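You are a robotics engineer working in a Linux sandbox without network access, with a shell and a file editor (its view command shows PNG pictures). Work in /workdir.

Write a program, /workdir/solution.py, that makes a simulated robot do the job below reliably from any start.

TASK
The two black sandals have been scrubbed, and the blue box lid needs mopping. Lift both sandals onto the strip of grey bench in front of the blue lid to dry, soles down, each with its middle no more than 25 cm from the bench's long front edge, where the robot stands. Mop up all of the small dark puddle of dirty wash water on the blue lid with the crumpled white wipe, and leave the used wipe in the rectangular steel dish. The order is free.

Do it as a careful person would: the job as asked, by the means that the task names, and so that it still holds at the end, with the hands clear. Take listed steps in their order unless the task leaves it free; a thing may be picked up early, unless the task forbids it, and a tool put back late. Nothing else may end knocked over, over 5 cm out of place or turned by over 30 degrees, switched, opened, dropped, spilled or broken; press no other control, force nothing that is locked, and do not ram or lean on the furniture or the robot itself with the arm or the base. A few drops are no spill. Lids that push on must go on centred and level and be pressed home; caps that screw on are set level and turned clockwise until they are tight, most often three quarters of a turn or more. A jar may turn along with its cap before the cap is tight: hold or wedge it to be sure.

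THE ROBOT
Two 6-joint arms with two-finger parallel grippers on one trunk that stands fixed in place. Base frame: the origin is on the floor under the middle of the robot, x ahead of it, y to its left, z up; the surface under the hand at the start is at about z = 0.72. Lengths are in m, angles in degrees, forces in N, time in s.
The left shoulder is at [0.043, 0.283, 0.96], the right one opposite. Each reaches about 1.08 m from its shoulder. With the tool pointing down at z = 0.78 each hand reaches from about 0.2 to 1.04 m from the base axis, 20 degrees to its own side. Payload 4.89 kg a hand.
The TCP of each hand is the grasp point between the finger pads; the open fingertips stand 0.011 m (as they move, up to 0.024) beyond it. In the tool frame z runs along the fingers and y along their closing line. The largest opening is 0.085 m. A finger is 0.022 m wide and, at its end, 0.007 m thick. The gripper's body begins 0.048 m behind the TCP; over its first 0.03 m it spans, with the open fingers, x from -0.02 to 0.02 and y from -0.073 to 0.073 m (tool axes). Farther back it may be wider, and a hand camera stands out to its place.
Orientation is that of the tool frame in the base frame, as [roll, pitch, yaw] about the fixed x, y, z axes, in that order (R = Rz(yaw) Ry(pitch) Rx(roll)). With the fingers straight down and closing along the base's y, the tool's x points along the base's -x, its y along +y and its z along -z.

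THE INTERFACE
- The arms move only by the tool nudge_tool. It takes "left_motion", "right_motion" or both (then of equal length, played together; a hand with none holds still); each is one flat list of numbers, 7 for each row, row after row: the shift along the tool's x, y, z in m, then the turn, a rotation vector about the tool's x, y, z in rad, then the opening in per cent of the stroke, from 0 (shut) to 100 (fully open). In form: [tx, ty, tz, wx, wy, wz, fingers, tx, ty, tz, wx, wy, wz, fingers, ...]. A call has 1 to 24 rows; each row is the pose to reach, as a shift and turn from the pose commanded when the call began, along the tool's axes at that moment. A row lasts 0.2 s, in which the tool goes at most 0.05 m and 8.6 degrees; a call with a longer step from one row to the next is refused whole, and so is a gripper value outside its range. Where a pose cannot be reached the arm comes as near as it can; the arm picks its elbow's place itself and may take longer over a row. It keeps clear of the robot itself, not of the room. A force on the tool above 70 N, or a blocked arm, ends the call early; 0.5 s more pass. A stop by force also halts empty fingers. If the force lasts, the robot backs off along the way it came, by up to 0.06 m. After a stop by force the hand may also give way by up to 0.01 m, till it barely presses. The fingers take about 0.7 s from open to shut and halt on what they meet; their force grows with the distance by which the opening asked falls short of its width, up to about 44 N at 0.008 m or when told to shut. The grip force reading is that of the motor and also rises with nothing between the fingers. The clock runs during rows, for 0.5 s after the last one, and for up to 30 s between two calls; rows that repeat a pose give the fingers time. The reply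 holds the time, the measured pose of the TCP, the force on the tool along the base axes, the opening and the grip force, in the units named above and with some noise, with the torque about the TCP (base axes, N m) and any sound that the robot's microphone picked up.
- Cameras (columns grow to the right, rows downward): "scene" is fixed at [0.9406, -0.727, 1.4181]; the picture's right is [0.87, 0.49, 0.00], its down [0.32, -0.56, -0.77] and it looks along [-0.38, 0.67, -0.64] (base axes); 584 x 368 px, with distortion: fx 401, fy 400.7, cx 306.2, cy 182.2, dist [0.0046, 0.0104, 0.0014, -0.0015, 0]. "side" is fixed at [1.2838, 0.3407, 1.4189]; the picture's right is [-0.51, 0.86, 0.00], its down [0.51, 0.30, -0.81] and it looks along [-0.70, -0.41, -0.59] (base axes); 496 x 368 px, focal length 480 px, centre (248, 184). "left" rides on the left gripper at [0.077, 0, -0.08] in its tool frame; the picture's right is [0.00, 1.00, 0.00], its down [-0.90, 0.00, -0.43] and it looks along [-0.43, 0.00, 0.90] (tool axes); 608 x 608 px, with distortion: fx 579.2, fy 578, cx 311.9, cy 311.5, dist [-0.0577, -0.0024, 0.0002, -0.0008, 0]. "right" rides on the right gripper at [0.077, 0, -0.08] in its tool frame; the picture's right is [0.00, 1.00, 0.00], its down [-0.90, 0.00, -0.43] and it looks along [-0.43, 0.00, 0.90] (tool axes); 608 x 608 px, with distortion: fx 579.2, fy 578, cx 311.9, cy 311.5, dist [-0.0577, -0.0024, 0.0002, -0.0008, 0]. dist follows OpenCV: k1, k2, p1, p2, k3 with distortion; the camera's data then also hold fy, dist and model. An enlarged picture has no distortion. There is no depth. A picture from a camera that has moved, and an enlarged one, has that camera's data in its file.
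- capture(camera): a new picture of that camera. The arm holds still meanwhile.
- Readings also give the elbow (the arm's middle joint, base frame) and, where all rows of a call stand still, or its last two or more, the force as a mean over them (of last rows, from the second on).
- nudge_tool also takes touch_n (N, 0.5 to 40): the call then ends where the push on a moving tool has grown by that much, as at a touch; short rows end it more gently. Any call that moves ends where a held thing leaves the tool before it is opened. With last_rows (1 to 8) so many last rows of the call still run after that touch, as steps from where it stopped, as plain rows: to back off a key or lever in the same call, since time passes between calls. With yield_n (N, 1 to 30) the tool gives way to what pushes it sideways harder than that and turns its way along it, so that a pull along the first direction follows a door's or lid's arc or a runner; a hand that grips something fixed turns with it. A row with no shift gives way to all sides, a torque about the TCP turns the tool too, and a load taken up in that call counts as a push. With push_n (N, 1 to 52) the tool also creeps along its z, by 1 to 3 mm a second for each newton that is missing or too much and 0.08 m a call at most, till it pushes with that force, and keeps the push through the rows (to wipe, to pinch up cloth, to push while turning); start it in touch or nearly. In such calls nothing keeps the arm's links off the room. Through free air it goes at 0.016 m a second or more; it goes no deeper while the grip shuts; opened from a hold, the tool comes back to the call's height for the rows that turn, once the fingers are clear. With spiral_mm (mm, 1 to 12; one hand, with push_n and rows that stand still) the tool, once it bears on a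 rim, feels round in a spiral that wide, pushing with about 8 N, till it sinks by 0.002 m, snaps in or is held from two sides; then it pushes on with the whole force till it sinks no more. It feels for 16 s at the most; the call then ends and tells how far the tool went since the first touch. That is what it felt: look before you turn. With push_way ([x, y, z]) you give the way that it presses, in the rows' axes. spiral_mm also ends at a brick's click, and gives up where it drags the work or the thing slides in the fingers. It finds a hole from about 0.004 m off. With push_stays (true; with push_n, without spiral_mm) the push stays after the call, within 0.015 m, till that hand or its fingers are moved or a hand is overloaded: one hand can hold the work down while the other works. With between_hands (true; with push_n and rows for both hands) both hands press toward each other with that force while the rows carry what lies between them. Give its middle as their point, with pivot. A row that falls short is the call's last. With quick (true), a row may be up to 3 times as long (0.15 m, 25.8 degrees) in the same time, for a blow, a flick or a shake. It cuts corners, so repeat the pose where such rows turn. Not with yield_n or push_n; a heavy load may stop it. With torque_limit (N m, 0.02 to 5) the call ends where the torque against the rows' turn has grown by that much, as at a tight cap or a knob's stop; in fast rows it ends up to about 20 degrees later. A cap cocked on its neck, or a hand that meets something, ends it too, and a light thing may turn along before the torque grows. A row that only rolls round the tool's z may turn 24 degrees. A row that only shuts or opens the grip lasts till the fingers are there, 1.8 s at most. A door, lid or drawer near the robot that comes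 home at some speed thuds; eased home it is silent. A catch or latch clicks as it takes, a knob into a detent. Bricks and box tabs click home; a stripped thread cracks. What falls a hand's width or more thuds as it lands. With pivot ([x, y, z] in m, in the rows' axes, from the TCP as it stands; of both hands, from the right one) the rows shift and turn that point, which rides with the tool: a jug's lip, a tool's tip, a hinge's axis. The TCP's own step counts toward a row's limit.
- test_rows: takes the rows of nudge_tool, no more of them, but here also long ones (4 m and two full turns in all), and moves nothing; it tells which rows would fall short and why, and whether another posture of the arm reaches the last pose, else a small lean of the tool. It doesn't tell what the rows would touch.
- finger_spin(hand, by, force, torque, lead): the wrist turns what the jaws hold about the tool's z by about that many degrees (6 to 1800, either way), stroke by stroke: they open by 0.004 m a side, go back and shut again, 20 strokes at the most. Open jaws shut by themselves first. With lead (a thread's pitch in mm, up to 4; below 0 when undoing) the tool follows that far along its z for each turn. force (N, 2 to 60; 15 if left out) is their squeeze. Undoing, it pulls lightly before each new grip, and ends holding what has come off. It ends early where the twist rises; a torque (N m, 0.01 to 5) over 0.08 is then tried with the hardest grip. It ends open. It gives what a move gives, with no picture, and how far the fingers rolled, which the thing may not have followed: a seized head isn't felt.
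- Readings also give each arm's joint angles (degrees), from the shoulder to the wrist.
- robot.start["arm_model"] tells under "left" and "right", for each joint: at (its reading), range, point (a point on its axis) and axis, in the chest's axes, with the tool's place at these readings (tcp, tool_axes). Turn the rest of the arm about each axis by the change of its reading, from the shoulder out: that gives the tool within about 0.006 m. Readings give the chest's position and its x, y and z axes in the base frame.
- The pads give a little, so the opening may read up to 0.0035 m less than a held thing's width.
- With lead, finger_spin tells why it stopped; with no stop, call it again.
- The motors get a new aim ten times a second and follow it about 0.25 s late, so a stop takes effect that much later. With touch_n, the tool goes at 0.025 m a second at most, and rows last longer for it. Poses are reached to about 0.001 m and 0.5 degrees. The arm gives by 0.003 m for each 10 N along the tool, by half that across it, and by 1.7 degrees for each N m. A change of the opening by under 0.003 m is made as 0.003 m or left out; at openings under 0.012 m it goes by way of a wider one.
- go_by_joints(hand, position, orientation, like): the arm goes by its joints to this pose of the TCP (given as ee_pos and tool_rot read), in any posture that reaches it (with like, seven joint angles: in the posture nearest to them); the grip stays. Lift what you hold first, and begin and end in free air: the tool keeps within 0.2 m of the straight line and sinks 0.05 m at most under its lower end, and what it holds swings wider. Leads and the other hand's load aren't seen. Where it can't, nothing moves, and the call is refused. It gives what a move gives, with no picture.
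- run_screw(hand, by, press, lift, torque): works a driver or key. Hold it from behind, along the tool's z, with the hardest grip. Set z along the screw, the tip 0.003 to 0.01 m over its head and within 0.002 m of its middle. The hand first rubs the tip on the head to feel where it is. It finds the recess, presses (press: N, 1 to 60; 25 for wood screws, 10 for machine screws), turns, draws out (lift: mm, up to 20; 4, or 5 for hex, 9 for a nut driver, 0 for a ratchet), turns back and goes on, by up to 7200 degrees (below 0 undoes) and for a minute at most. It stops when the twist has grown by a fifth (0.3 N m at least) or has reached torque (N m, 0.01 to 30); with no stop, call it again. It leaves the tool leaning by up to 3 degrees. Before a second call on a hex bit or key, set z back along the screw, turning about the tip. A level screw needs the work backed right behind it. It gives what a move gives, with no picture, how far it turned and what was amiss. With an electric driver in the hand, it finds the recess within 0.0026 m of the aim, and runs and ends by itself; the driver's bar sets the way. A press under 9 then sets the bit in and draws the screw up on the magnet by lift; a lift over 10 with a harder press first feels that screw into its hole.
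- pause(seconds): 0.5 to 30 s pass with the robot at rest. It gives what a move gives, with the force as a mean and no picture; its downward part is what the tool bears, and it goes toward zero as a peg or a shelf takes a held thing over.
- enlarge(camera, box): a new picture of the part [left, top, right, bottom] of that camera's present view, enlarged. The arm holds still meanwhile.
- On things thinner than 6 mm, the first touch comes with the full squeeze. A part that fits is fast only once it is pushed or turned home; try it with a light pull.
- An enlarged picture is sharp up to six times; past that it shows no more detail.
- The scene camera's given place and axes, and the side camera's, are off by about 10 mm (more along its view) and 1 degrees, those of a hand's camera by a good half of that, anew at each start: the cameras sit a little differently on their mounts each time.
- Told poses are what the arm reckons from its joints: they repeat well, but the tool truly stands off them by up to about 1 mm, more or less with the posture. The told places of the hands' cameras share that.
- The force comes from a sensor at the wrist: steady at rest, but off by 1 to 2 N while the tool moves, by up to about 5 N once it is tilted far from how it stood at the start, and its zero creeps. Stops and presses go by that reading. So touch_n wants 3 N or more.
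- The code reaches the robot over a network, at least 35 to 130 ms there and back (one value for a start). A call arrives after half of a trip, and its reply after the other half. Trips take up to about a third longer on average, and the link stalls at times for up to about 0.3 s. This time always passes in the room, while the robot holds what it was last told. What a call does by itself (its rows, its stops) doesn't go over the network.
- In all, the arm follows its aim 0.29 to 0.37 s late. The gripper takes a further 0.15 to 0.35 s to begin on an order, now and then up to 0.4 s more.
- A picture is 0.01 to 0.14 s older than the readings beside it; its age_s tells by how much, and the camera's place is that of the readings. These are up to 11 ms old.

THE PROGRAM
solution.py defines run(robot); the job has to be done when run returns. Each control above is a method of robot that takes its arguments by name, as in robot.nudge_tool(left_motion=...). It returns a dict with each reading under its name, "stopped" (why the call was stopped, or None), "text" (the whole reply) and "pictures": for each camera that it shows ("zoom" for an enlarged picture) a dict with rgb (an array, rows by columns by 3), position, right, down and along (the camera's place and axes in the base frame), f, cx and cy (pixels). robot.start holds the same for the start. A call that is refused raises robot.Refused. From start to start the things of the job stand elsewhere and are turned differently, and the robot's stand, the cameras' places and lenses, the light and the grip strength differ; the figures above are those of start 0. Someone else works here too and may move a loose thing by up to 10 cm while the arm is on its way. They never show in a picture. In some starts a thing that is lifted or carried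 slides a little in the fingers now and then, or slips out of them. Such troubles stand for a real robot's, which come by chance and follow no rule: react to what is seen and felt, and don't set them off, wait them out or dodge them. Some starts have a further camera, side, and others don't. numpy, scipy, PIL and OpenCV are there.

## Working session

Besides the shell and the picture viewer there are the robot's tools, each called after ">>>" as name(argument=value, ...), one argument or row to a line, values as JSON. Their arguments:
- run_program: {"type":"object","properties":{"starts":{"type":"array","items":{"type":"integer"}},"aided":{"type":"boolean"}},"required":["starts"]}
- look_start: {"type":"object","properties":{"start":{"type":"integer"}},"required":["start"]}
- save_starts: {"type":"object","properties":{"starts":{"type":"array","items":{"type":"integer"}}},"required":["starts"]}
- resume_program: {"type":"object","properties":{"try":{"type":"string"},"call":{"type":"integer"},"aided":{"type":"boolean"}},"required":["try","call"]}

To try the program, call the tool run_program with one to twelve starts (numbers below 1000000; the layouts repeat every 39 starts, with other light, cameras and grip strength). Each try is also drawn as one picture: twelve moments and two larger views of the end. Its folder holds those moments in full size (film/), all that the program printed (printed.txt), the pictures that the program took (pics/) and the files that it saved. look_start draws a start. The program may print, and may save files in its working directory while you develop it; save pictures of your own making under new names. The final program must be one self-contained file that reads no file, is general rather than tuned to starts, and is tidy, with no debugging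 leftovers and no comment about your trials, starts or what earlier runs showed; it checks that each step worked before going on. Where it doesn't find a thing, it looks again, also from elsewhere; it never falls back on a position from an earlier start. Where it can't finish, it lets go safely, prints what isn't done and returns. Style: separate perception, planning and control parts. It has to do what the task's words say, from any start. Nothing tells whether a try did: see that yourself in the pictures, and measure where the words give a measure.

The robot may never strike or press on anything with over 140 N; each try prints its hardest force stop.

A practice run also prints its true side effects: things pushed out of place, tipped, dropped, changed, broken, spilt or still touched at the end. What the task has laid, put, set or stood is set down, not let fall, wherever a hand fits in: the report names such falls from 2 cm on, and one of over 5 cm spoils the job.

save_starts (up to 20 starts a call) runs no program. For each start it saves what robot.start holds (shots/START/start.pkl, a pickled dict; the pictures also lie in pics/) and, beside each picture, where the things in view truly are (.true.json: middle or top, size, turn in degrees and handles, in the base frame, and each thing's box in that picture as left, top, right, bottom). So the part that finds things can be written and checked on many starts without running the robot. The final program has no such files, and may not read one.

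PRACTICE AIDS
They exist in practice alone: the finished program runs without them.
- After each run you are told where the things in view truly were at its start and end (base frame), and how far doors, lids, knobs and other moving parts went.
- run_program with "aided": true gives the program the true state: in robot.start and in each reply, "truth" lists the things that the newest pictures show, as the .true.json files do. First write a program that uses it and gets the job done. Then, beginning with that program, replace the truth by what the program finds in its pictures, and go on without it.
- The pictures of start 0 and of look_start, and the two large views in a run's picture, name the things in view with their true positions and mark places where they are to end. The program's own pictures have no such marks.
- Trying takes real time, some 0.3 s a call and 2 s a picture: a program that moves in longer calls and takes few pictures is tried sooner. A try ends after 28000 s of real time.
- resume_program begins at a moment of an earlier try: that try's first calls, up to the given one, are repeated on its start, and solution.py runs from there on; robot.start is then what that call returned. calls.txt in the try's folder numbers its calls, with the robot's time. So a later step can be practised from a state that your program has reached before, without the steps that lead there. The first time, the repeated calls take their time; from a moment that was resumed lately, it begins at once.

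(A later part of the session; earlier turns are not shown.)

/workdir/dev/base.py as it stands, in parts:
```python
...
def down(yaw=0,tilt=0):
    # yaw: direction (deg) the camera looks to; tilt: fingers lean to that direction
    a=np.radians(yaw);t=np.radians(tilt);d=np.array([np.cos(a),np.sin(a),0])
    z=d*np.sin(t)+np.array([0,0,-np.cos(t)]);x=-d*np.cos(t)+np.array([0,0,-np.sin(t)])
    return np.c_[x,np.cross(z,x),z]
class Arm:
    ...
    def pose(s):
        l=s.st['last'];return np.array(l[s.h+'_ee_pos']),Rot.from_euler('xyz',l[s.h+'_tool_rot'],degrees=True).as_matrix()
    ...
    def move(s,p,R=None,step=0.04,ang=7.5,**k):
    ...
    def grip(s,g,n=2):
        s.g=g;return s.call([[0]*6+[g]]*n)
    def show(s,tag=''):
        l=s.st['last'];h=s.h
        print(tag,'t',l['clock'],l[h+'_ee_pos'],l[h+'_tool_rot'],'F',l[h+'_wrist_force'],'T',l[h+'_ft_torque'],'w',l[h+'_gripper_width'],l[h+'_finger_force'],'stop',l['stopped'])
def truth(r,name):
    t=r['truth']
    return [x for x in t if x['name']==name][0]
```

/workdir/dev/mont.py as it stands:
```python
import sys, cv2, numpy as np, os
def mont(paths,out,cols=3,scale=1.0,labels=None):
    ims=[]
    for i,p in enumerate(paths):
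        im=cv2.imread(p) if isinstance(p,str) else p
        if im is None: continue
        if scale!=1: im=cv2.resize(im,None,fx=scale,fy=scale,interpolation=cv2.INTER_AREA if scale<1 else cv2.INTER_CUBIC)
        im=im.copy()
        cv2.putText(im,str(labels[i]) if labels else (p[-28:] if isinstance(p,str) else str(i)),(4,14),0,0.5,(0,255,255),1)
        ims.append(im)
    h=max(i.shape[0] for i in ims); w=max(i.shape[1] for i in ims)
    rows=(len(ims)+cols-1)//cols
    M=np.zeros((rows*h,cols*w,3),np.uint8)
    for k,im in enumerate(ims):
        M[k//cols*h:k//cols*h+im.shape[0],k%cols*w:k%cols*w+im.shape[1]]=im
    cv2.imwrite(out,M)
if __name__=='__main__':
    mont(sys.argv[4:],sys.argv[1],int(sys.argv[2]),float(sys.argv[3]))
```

View /workdir/view/a.png

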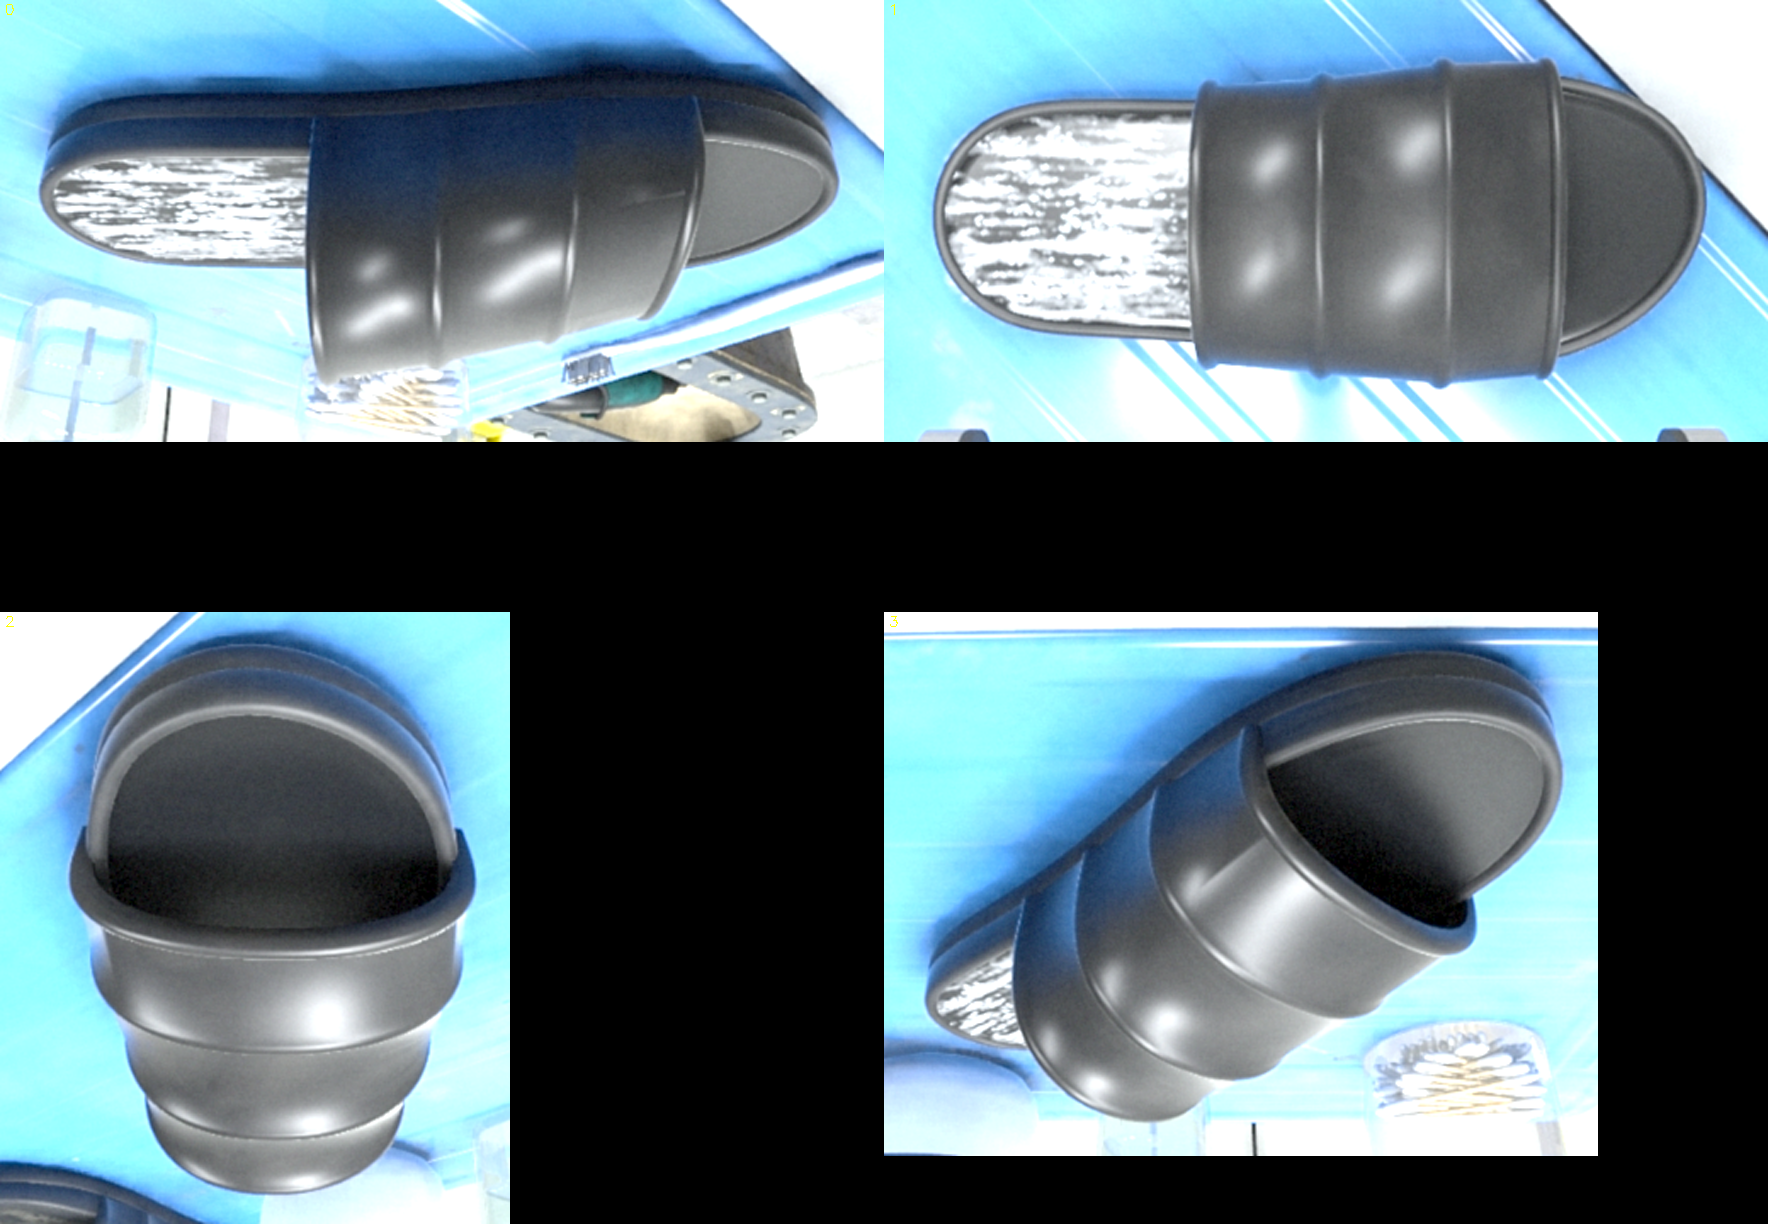

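```bash
cd /workdir; cat > dev/fitshape.py <<'E'
import numpy as np,cv2,pickle,sys
from scipy.spatial.transform import Rotation as Rot
from scipy.optimize import least_squares
from scipy.interpolate import PchipInterpolator
sys.path.insert(0,'dev');from mont import mont
np.set_printoptions(precision=4,suppress=True,linewidth=150)
V=pickle.load(open('runs/003_start0/views.pkl','rb'))[:10]
C=np.array([0.716,0.209,0.72]);Y=Rot.from_euler('z',136,degrees=True).as_matrix()
def proj(p,X,e):
    R=np.c_[p['right'],p['down'],p['along']];o=p['position']+R@e[:3];R=R@Rot.from_rotvec(e[3:6]).as_matrix()
    q=(X-o)@R;x=q[:,0]/q[:,2];y=q[:,1]/q[:,2];r2=x*x+y*y;k1,k2,p1,p2,k3=p['dist'];s=1+k1*r2+k2*r2*r2
    return np.c_[p['f']*(x*s+2*p1*x*y+p2*(r2+2*x*x))+p['cx'],p['fy']*(y*s+p1*(r2+2*y*y)+2*p2*x*y)+p['cy']]
XS=np.array([-.135,-.132,-.122,-.105,-.08,-.04,0,.045,.08,.105,.122,.132,.135])
w0=np.array([.004,.016,.029,.038,.041,.041,.046,.051,.048,.04,.028,.014,.004])
def parts(q):
    wl,wr=q[:13],q[13:26];t=q[26];rib=q[27:43].reshape(4,4);n=q[43];z0=q[44];
    xs=np.interp(np.linspace(0,12,37),np.arange(13),XS)
    l=PchipInterpolator(XS,wl)(xs);r=PchipInterpolator(XS,wr)(xs)
    out=[]
    for a,b in[(0,16),(15,19),(18,37)]:
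        P=np.r_[np.c_[xs[a:b],l[a:b]],np.c_[xs[a:b],-r[a:b]]]
        out.append(np.r_[np.c_[P,np.full(len(P),.002)],np.c_[P,np.full(len(P),t)]])
    th=np.linspace(0,np.pi,31);cs=np.sign(np.cos(th))*abs(np.cos(th))**(2/n);sn=abs(np.sin(th))**(2/n)
    rings=[np.c_[np.full(31,x),y+a*cs,z0+(h-z0)*sn] for x,y,a,h in rib]
    for i in range(3):out.append(np.r_[rings[i],rings[i+1]])
    return out
def sd(pts,poly):
    h=poly[cv2.convexHull(poly.astype(np.float32),returnPoints=False)[:,0]]
    e=np.roll(h,-1,0)-h;L=np.hypot(*e.T);ok=L>1e-6;nrm=np.c_[e[:,1],-e[:,0]][ok]/L[ok,None]
    return ((pts[:,None]-h[ok][None])*nrm[None]).sum(2).max(1)
q0=np.r_[w0,w0,.022,[-.043,0,.044,.078],[0,0,.047,.07],[.04,0,.053,.063],[.083,0,.052,.055],2.6,.015]
conts=[];vis=[]
for p in V:
    im=cv2.GaussianBlur(p['rgb'].astype(np.float32),(0,0),.8)
    blue=im[...,2]-im[...,0];mx=im.max(2)
    m=((mx<62)).astype(np.uint8)
    roi=np.zeros(m.shape,np.uint8)
    for P in parts(q0):cv2.fillConvexPoly(roi,cv2.convexHull(proj(p,P@Y.T+C,np.zeros(6)).astype(np.int32)),1)
    m=m*cv2.dilate(roi,np.ones((41,41)));m|=cv2.erode(roi,np.ones((41,41)))
    m=cv2.morphologyEx(m,cv2.MORPH_OPEN,np.ones((3,3)))
    c=max(cv2.findContours(m,cv2.RETR_EXTERNAL,cv2.CHAIN_APPROX_NONE)[0],key=cv2.contourArea)[::4,0].astype(float)
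    conts.append(c)
def res(v):
    e,q=v[:6],v[6:];PP=[P@Y.T+C for P in parts(q)];r=[]
    for p,c in zip(V,conts):r.append(np.min([sd(c,proj(p,P,e)) for P in PP],0))
    return np.r_[np.concatenate(r),e[:3]/.005,e[3:]/.01,(q-q0)[:43]/.01,(q[43]-2.6),(q[44]-.015)/.01]
s=least_squares(res,np.r_[np.zeros(6),q0],loss='cauchy',f_scale=1.5,x_scale=np.r_[np.full(49,.005),.5,.005],max_nfev=40)
e,q=s.x[:6],s.x[6:];print(e,np.median(abs(s.fun)));print(XS,q[:13],q[13:26],q[26],q[27:43].reshape(4,4),q[43:],sep='\n')
for p,c in zip(V,conts):
    im=(np.clip(p['rgb'][...,::-1]/200.,0,1)**.7*255).astype(np.uint8).copy()
    for P in parts(q):cv2.polylines(im,[cv2.convexHull(proj(p,P@Y.T+C,e).round().astype(np.int32))],True,(0,0,255))
    for x,y in c.astype(int):im[y,x]=(0,255,0)
    vis.append(im)
mont(vis[2:8],'view/a.png',3)
E
time python3 dev/fitshape.py
```

```text
[ 0.0007 -0.0053 -0.0131 -0.0079  0.0052 -0.0092] 1.5245603483737904
[-0.135 -0.132 -0.122 -0.105 -0.08  -0.04   0.     0.045  0.08   0.105  0.122  0.132  0.135]
[0.0049 0.0111 0.0274 0.0364 0.0393 0.04   0.0444 0.0496 0.0501 0.0434 0.0332 0.0177 0.008 ]
[ 0.0046  0.0162  0.0298  0.0395  0.0416  0.044  -0.0284  0.0563  0.0483  0.0374  0.0246  0.0077 -0.008 ]
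0.019692573097396346
[[-0.0376 -0.0024  0.0446  0.0732]
 [-0.0291 -0.0029  0.0439  0.0673]
 [ 0.0395 -0.002   0.0527  0.0482]
 [ 0.0777  0.0002  0.0531  0.0417]]
[4.2426 0.0184]
real	0m33.163s
user	0m36.030s
sys	0m0.174s
```

View /workdir/view/a.png

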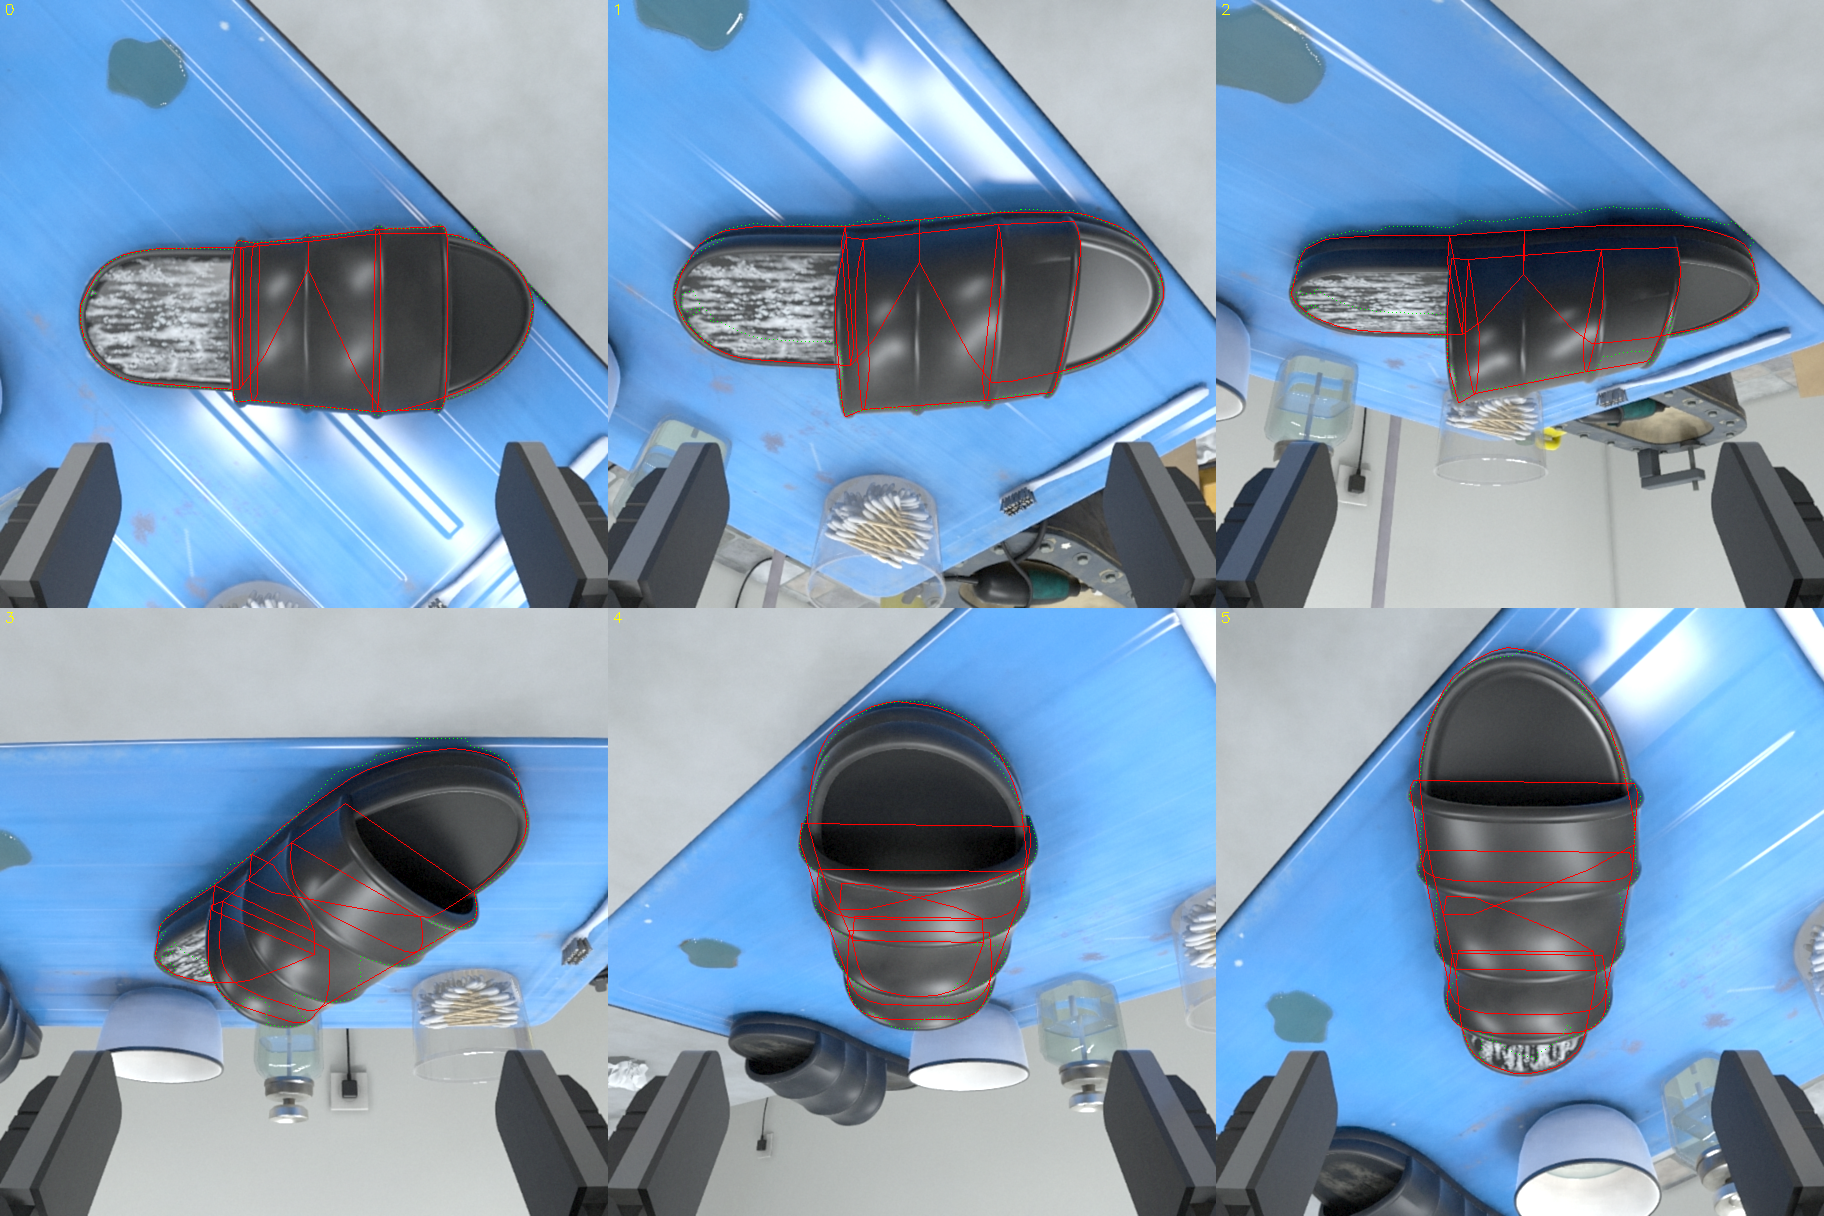

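```bash
cd /workdir; cat > dev/e2.py <<'E'
def run(robot):
    st={'last':robot.start}
    L=Arm(robot,'left',st)
    name='black right sandal'
    def tr():
        r=robot.capture(camera='left');t=truth(r,name);print('   truth',t['centre'],t['yaw'],t['tilt'],t['foot_top_z']);return t
    t=truth(robot.start,name)
    for gx in [-0.03,-0.015,0.0,-0.06]:
        c=np.array(t['centre']);a=np.radians(t['yaw']);d=np.array([np.cos(a),np.sin(a),0]);n=np.array([-d[1],d[0],0])
        R=down(t['yaw']-180,0);p=c+gx*d-0.002*n
        p[2]=0.83;L.g=100;L.move(p,R)
        p[2]=0.735;L.move(p,R,step=0.01,touch_n=4);L.show('down %.3f'%gx)
        tr()
        q,_=L.pose();q[2]+=0.003;L.move(q,R)
        L.grip(0,5);L.show('shut');tr()
        q,_=L.pose();q[2]+=0.03;L.move(q,R,step=0.01);L.show('lift');
        st['last']=robot.pause(seconds=2);L.show('hold');tr();robot.capture(camera='scene')
        q[2]-=0.035;L.move(q,R,step=0.01,touch_n=4);L.show('set')
        L.grip(100,4);q[2]=0.85;L.move(q,R);t=tr()
E
cat dev/base.py dev/e2.py > solution.py
```

```text
(no output)
```

>>> run_program(
  starts=[0],
  aided=true,
)

```text
start 0: the program ran to its end; ended at 67 s after 56 calls; force stops 0; side effects: none; picture: runs/004_start0/film.png
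truly, at the start (base frame, m): black right sandal middle [0.716, 0.209, 0.76], turned 136.0 degrees; bench front top [0.378, 0.12, 0.72], turned -90.0 degrees; black left sandal middle [0.901, -0.095, 0.76], turned 173.0 degrees; white wipe middle [0.759, -0.385, 0.731], its own corners [[0.755, -0.305, 0.727], [0.687, -0.45, 0.722], [0.801, -0.483, 0.72], [0.78, -0.311, 0.725]], 61% lying open; steel dish for used swabs middle [0.364, -0.24, 0.729], turned 131.0 degrees; steel pump dish middle [0.93, 0.192, 0.815], slid to -0.0 (shut 0.0, open 0.006); steel pump collar middle [0.93, 0.192, 0.768], turned -81.0 degrees; pale blue toothbrush middle [0.72, 0.4, 0.727], turned 0.0 degrees; cotton swab middle [0.868, 0.339, 0.747], turned -74.0 degrees; cotton swab middle [0.867, 0.334, 0.741], turned -66.0 degrees; cotton swab middle [0.865, 0.345, 0.743], turned -99.0 degrees; cotton swab middle [0.87, 0.344, 0.743], turned -99.0 degrees; cotton swab middle [0.871, 0.336, 0.741], turned -66.0 degrees; cotton swab middle [0.871, 0.33, 0.735], turned -51.0 degrees; cotton swab middle [0.876, 0.347, 0.746], turned -99.0 degrees; cotton swab middle [0.875, 0.34, 0.741], turned -66.0 degrees
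truly, at the end (base frame, m): black right sandal middle [0.72, 0.207, 0.76], turned 139.0 degrees; bench front top [0.378, 0.12, 0.72], turned -90.0 degrees; black left sandal middle [0.901, -0.095, 0.76], turned 173.0 degrees; white wipe middle [0.759, -0.385, 0.731], its own corners [[0.755, -0.305, 0.727], [0.687, -0.45, 0.722], [0.801, -0.483, 0.72], [0.78, -0.311, 0.725]], 61% lying open; steel dish for used swabs middle [0.364, -0.24, 0.729], turned 131.0 degrees; steel pump dish middle [0.93, 0.192, 0.815], slid to -0.0 (shut 0.0, open 0.006); steel pump collar middle [0.93, 0.192, 0.768], turned -81.0 degrees; glass pump bottle middle [0.93, 0.192, 0.76], turned -81.0 degrees; white bowl middle [0.918, 0.08, 0.75], turned -90.0 degrees; clear swab tub middle [0.885, 0.342, 0.755], turned -90.0 degrees; pale blue toothbrush middle [0.72, 0.4, 0.727], turned 0.0 degrees
truly, parts that move: steel pump dish slides from 0 (shut) to 6 (open) mm: -0 at the start, -0 to -0 on the way, -0 at the end
179.0, -0.5, 137.0] F [0.2, 0.0, 0.2] T [0.01, 0.04, 0.01] w 0.0 35.1 stop stopped in row 1 (left hand): the force on the tool changed by as much as was asked; the commanded pose now lies on the row's line, as far along as the tool got
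   truth [0.717, 0.208, 0.76] 137.0 0 [0.72, 0.799]
down 0.000 t 36.8 [0.7179, 0.2098, 0.7857] [179.9, -0.1, 137.0] F [0.1, 0.2, 0.5] T [-0.03, 0.02, 0.01] w 0.0852 0.1 stop stopped in row 6 (left hand): the force on the tool changed by as much as was asked; the commanded pose now lies on the row's line, as far along as the tool got
   truth [0.717, 0.208, 0.76] 137.0 0 [0.72, 0.799]
shut t 39.2 [0.7188, 0.2094, 0.8028] [180.0, 1.0, 136.8] F [1.0, -0.2, 4.3] T [0.07, -0.12, 0.02] w 0.026 3.8 stop stopped in row 3 (left hand): the held thing left the tool; the commanded pose is now the measured one
   truth [0.719, 0.207, 0.75] 137.0 2 [0.706, 0.794]
lift t 40.7 [0.7184, 0.2097, 0.8253] [179.9, -0.3, 137.2] F [0.2, 0.1, -0.2] T [0.0, 0.02, -0.01] w 0.0 35.1 stop None
hold t 43.3 [0.7185, 0.2096, 0.8254] [179.9, -0.3, 137.2] F [0.0, 0.0, -0.3] T [0.01, 0.0, -0.01] w 0.0 35.5 stop None
   truth [0.719, 0.208, 0.76] 138.0 0 [0.72, 0.799]
set t 44.7 [0.7188, 0.2086, 0.8174] [179.9, -0.4, 137.2] F [-0.1, 0.1, 0.1] T [-0.01, -0.01, 0.01] w 0.0 35.4 stop stopped in row 2 (left hand): the force on the tool changed by as much as was asked; the commanded pose now lies on the row's line, as far along as the tool got
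   truth [0.719, 0.208, 0.76] 138.0 0 [0.72, 0.799]
down -0.060 t 53.9 [0.765, 0.1688, 0.7354] [-179.9, -0.1, 138.0] F [0.0, 0.1, 0.9] T [-0.06, 0.07, 0.01] w 0.0848 0.1 stop None
   truth [0.719, 0.208, 0.76] 138.0 0 [0.72, 0.799]
shut t 57.0 [0.7651, 0.1685, 0.7422] [179.8, 0.3, 138.0] F [-4.8, -0.3, 10.6] T [0.11, -0.23, 0.12] w 0.0588 37.1 stop None
   truth [0.718, 0.209, 0.76] 138.0 0 [0.72, 0.799]
lift t 59.5 [0.7655, 0.169, 0.7679] [-180.0, -0.1, 138.0] F [-0.1, 0.2, -1.3] T [-0.09, -0.1, 0.0] w 0.0576 41.0 stop None
hold t 62.0 [0.7655, 0.1688, 0.7681] [179.8, 0.0, 138.0] F [0.0, -0.1, -1.6] T [-0.06, -0.08, 0.01] w 0.0576 40.3 stop None
   truth [0.715, 0.211, 0.777] 138.0 8 [0.717, 0.837]
set t 63.5 [0.7658, 0.1687, 0.7618] [-180.0, -0.4, 138.0] F [-0.1, 0.2, -1.6] T [-0.11, -0.11, 0.0] w 0.0576 41.1 stop stopped in row 3 (left hand): the force on the tool changed by as much as was asked; the commanded pose now lies on the row's line, as far along as the tool got
   truth [0.72, 0.207, 0.76] 139.0 0 [0.72, 0.799]
```

```bash
cd /workdir; cat $(ls -d runs/* | tail -1)/printed.txt
```

```text
down -0.030 t 4.8 [0.7393, 0.1902, 0.7851] [180.0, 0.1, 135.9] F [0.0, 0.2, 0.1] T [-0.06, 0.01, 0.01] w 0.0852 0.3 stop stopped in row 6 (left hand): the force on the tool changed by as much as was asked; the commanded pose now lies on the row's line, as far along as the tool got
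   truth [0.716, 0.209, 0.76] 136.0 0 [0.72, 0.799]
shut t 7.9 [0.7403, 0.1886, 0.8025] [179.3, 0.6, 136.1] F [-8.7, -1.3, 27.7] T [0.13, -0.27, 0.03] w 0.0532 37.6 stop None
   truth [0.717, 0.209, 0.76] 137.0 1 [0.719, 0.8]
lift t 9.7 [0.7398, 0.19, 0.8208] [-179.4, -0.5, 136.2] F [-1.2, 0.3, 5.4] T [-0.04, 0.08, -0.01] w 0.0 33.9 stop stopped in row 4 (left hand): the held thing left the tool; the commanded pose is now the measured one
hold t 12.2 [0.7397, 0.1898, 0.8199] [-179.4, -0.5, 136.2] F [-0.8, -0.1, 2.3] T [0.01, -0.07, 0.0] w 0.0 34.0 stop None
   truth [0.717, 0.209, 0.757] 137.0 0 [0.718, 0.797]
set t 13.1 [0.7396, 0.1899, 0.8209] [-179.4, -0.5, 136.2] F [-2.7, 0.9, 8.9] T [-0.05, -0.1, 0.0] w 0.0 34.1 stop stopped in row 1 (left hand): the force on the tool changed by as much as was asked; the commanded pose now lies on the row's line, as far along as the tool got
   truth [0.717, 0.209, 0.76] 137.0 0 [0.72, 0.799]
down -0.015 t 20.3 [0.7301, 0.2002, 0.7853] [179.9, 0.2, 136.6] F [0.1, 0.1, 0.5] T [-0.02, 0.02, 0.02] w 0.0852 0.6 stop stopped in row 6 (left hand): the force on the tool changed by as much as was asked; the commanded pose now lies on the row's line, as far along as the tool got
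   truth [0.717, 0.209, 0.76] 137.0 0 [0.72, 0.799]
shut t 24.5 [0.7302, 0.1988, 0.7983] [179.1, 0.4, 137.1] F [-4.3, -0.9, 18.0] T [0.29, -0.33, 0.03] w 0.0559 41.6 stop None
   truth [0.716, 0.207, 0.759] 137.0 2 [0.718, 0.801]
lift t 26.1 [0.7295, 0.1996, 0.8203] [-178.9, -0.5, 137.0] F [-2.2, -0.4, 4.8] T [-0.13, 0.07, -0.02] w 0.0 19.9 stop stopped in row 4 (left hand): the held thing left the tool; the commanded pose is now the measured one
hold t 28.7 [0.7295, 0.1997, 0.8205] [-179.0, -0.5, 137.0] F [-0.1, 0.0, 0.6] T [0.0, 0.01, -0.01] w 0.0 35.1 stop None
   truth [0.717, 0.208, 0.759] 137.0 0 [0.72, 0.799]
set t 29.8 [0.7294, 0.1998, 0.82] [-179.0, -0.5, 137.0] F [0.2, 0.0, 0.2] T [0.01, 0.04, 0.01] w 0.0 35.1 stop stopped in row 1 (left hand): the force on the tool changed by as much as was asked; the commanded pose now lies on the row's line, as far along as the tool got
   truth [0.717, 0.208, 0.76] 137.0 0 [0.72, 0.799]
down 0.000 t 36.8 [0.7179, 0.2098, 0.7857] [179.9, -0.1, 137.0] F [0.1, 0.2, 0.5] T [-0.03, 0.02, 0.01] w 0.0852 0.1 stop stopped in row 6 (left hand): the force on the tool changed by as much as was asked; the commanded pose now lies on the row's line, as far along as the tool got
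   truth [0.717, 0.208, 0.76] 137.0 0 [0.72, 0.799]
shut t 39.2 [0.7188, 0.2094, 0.8028] [180.0, 1.0, 136.8] F [1.0, -0.2, 4.3] T [0.07, -0.12, 0.02] w 0.026 3.8 stop stopped in row 3 (left hand): the held thing left the tool; the commanded pose is now the measured one
   truth [0.719, 0.207, 0.75] 137.0 2 [0.706, 0.794]
lift t 40.7 [0.7184, 0.2097, 0.8253] [179.9, -0.3, 137.2] F [0.2, 0.1, -0.2] T [0.0, 0.02, -0.01] w 0.0 35.1 stop None
hold t 43.3 [0.7185, 0.2096, 0.8254] [179.9, -0.3, 137.2] F [0.0, 0.0, -0.3] T [0.01, 0.0, -0.01] w 0.0 35.5 stop None
   truth [0.719, 0.208, 0.76] 138.0 0 [0.72, 0.799]
set t 44.7 [0.7188, 0.2086, 0.8174] [179.9, -0.4, 137.2] F [-0.1, 0.1, 0.1] T [-0.01, -0.01, 0.01] w 0.0 35.4 stop stopped in row 2 (left hand): the force on the tool changed by as much as was asked; the commanded pose now lies on the row's line, as far along as the tool got
   truth [0.719, 0.208, 0.76] 138.0 0 [0.72, 0.799]
down -0.060 t 53.9 [0.765, 0.1688, 0.7354] [-179.9, -0.1, 138.0] F [0.0, 0.1, 0.9] T [-0.06, 0.07, 0.01] w 0.0848 0.1 stop None
   truth [0.719, 0.208, 0.76] 138.0 0 [0.72, 0.799]
shut t 57.0 [0.7651, 0.1685, 0.7422] [179.8, 0.3, 138.0] F [-4.8, -0.3, 10.6] T [0.11, -0.23, 0.12] w 0.0588 37.1 stop None
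   truth [0.718, 0.209, 0.76] 138.0 0 [0.72, 0.799]
lift t 59.5 [0.7655, 0.169, 0.7679] [-180.0, -0.1, 138.0] F [-0.1, 0.2, -1.3] T [-0.09, -0.1, 0.0] w 0.0576 41.0 stop None
hold t 62.0 [0.7655, 0.1688, 0.7681] [179.8, 0.0, 138.0] F [0.0, -0.1, -1.6] T [-0.06, -0.08, 0.01] w 0.0576 40.3 stop None
   truth [0.715, 0.211, 0.777] 138.0 8 [0.717, 0.837]
set t 63.5 [0.7658, 0.1687, 0.7618] [-180.0, -0.4, 138.0] F [-0.1, 0.2, -1.6] T [-0.11, -0.11, 0.0] w 0.0576 41.1 stop stopped in row 3 (left hand): the force on the tool changed by as much as was asked; the commanded pose now lies on the row's line, as far along as the tool got
   truth [0.72, 0.207, 0.76] 139.0 0 [0.72, 0.799]
```

```bash
cd /workdir; d=runs/004_start0/pics; ls $d | grep png | tr '\n' ' '; a=($(ls $d/*.png | grep -v 000_)); python3 dev/mont.py view/a.png 3 0.8 ${a[0]} ${a[1]} ${a[11]} ${a[15]} ${a[16]} ${a[17]}
```

```text
000_left.png 000_right.png 000_scene.png 000_side.png 003_left.png 007_left.png 011_left.png 012_scene.png 016_left.png 020_left.png 024_left.png 027_left.png 028_scene.png 032_left.png 036_left.png 040_left.png 043_left.png 044_scene.png 048_left.png 052_left.png 056_left.png 060_left.png 061_scene.png 065_left.png 
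```

View /workdir/view/a.png

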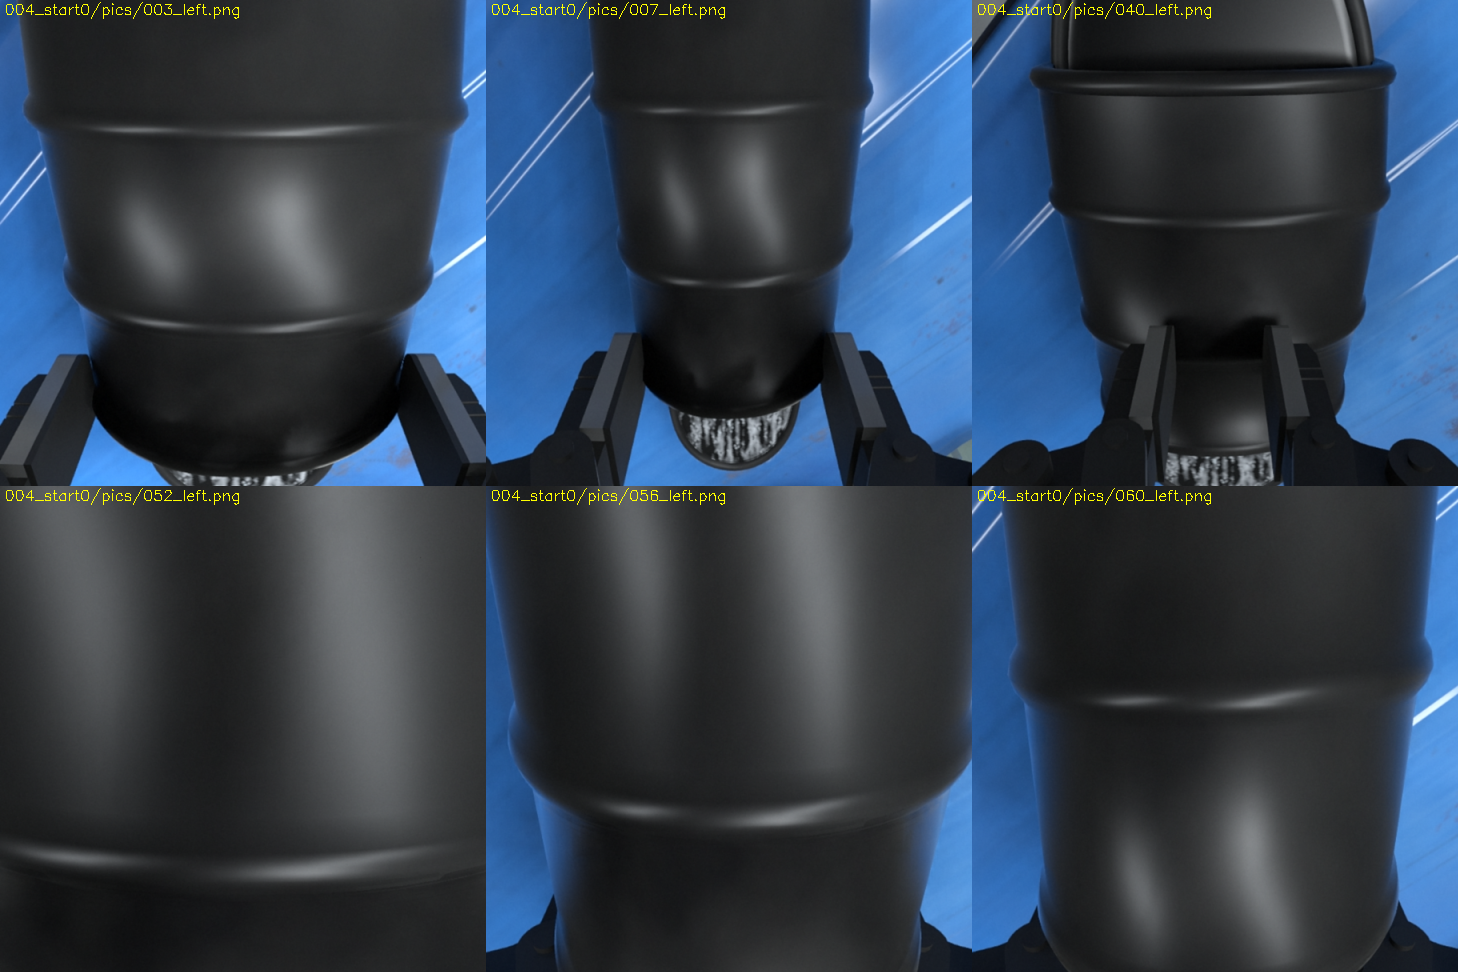

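```bash
cd /workdir; cat >> dev/base.py <<'E'
IDS={0.6527:0,0.5563:1,0.5536:2,0.636:3,0.6966:4,0.5334:5,0.6396:6,0.5167:7,0.5896:8,0.54:9,0.5941:10,0.5922:11,0.5244:12,0.5326:13,0.5943:14,0.5844:15,0.5622:16,0.5854:17,0.4996:18,0.5597:19,0.6094:20,0.6385:21,0.6824:22,0.6825:23,0.6141:24,0.7112:25}
def which(robot):return IDS[robot.start['left_ee_pos'][0]]
E
sed -i "s/'stop',l\['stopped'\])/'stop',str(l['stopped'])[:0]+str(l['stopped'])[28:62])/" dev/base.py
cat > dev/e3.py <<'E'
def run(robot):
    st={'last':robot.start}
    L=Arm(robot,'left',st)
    name='black right sandal'
    def tr():
        r=robot.enlarge(camera='scene',box=[0,0,300,300]) if 0 else robot.capture(camera='side')
        t=truth(r,name);print('   truth',t['centre'],t['yaw'],t['tilt'],t['foot_top_z']);return t
    def axes(t):
        c=np.array(t['centre']);c[2]=0.72;a=np.radians(t['yaw']);d=np.array([np.cos(a),np.sin(a),0]);return c,d,np.array([-d[1],d[0],0])
    Z=np.array([0,0,1.])
    def test(R):
        q,_=L.pose();z0=q[2];q[2]+=0.05;L.move(q,R,step=0.01);L.show(' lift')
        st['last']=robot.pause(seconds=0.5);L.show(' hold');tr()
        st['last']=robot.pause(seconds=6);L.show(' hold');tr()
        q[2]=z0;L.move(q,R,step=0.01);L.show(' set')
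    t=truth(robot.start,name);k=which(robot)
    if k in(0,9):
      for gx,tip,g in ([(-0.03,0.046,88),(-0.03,0.046,80),(-0.03,0.04,85)] if k==0 else [(-0.038,0.04,85),(-0.045,0.035,85),(-0.045,0.02,80)]):
        c,d,n=axes(t);R=down(t['yaw']-180,0);p=c+gx*d-0.002*n
        L.g=100;L.move(p+Z*0.11,R)
        for h in (0.06,0.055,0.05,tip):
            L.move(p+Z*(h+0.011),R,step=0.01);L.show('down %.3f %.3f'%(gx,h))
        L.grip(g,4);L.show(' shut');test(R)
        L.grip(100,4);L.move(p+Z*0.12,R,step=.02);L.show(' off');t=tr()
    if k in(12,):
      for gx,tilt,g in [(-0.054,0,0),(-0.054,0,80),(-0.054,25,0)]:
        c,d,n=axes(t);R=down(t['yaw']-180,-tilt);p=c+gx*d-0.002*n
        L.g=100;L.move(p+Z*0.11,R)
        L.move(p+Z*0.022,R,step=0.01);L.show('down %.3f'%gx)
        L.grip(g,5);L.show(' shut');test(R)
        L.grip(100,4);L.move(p+Z*0.12,R,step=.02);L.show(' off');t=tr()
    if k in(13,):
      for gx,tilt,h,g in [(-0.04,40,0.05,0),(-0.038,45,0.05,8)]:
        c,d,n=axes(t);R=down(t['yaw']-180,-tilt);p=c+gx*d-0.041*n+Z*h
        L.g=45;L.move(p-R[:,2]*0.05+Z*.05,R);L.move(p-R[:,2]*0.05,R)
        L.move(p,R,step=0.01);L.show('down %.3f'%gx);robot.capture(camera='left')
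        L.grip(g,5);L.show(' shut');test(R)
        L.grip(45,4);L.move(p-R[:,2]*0.06,R,step=.02);L.show(' off');t=tr()
E
cat dev/base.py dev/e3.py > solution.py
```

```text
(no output)
```

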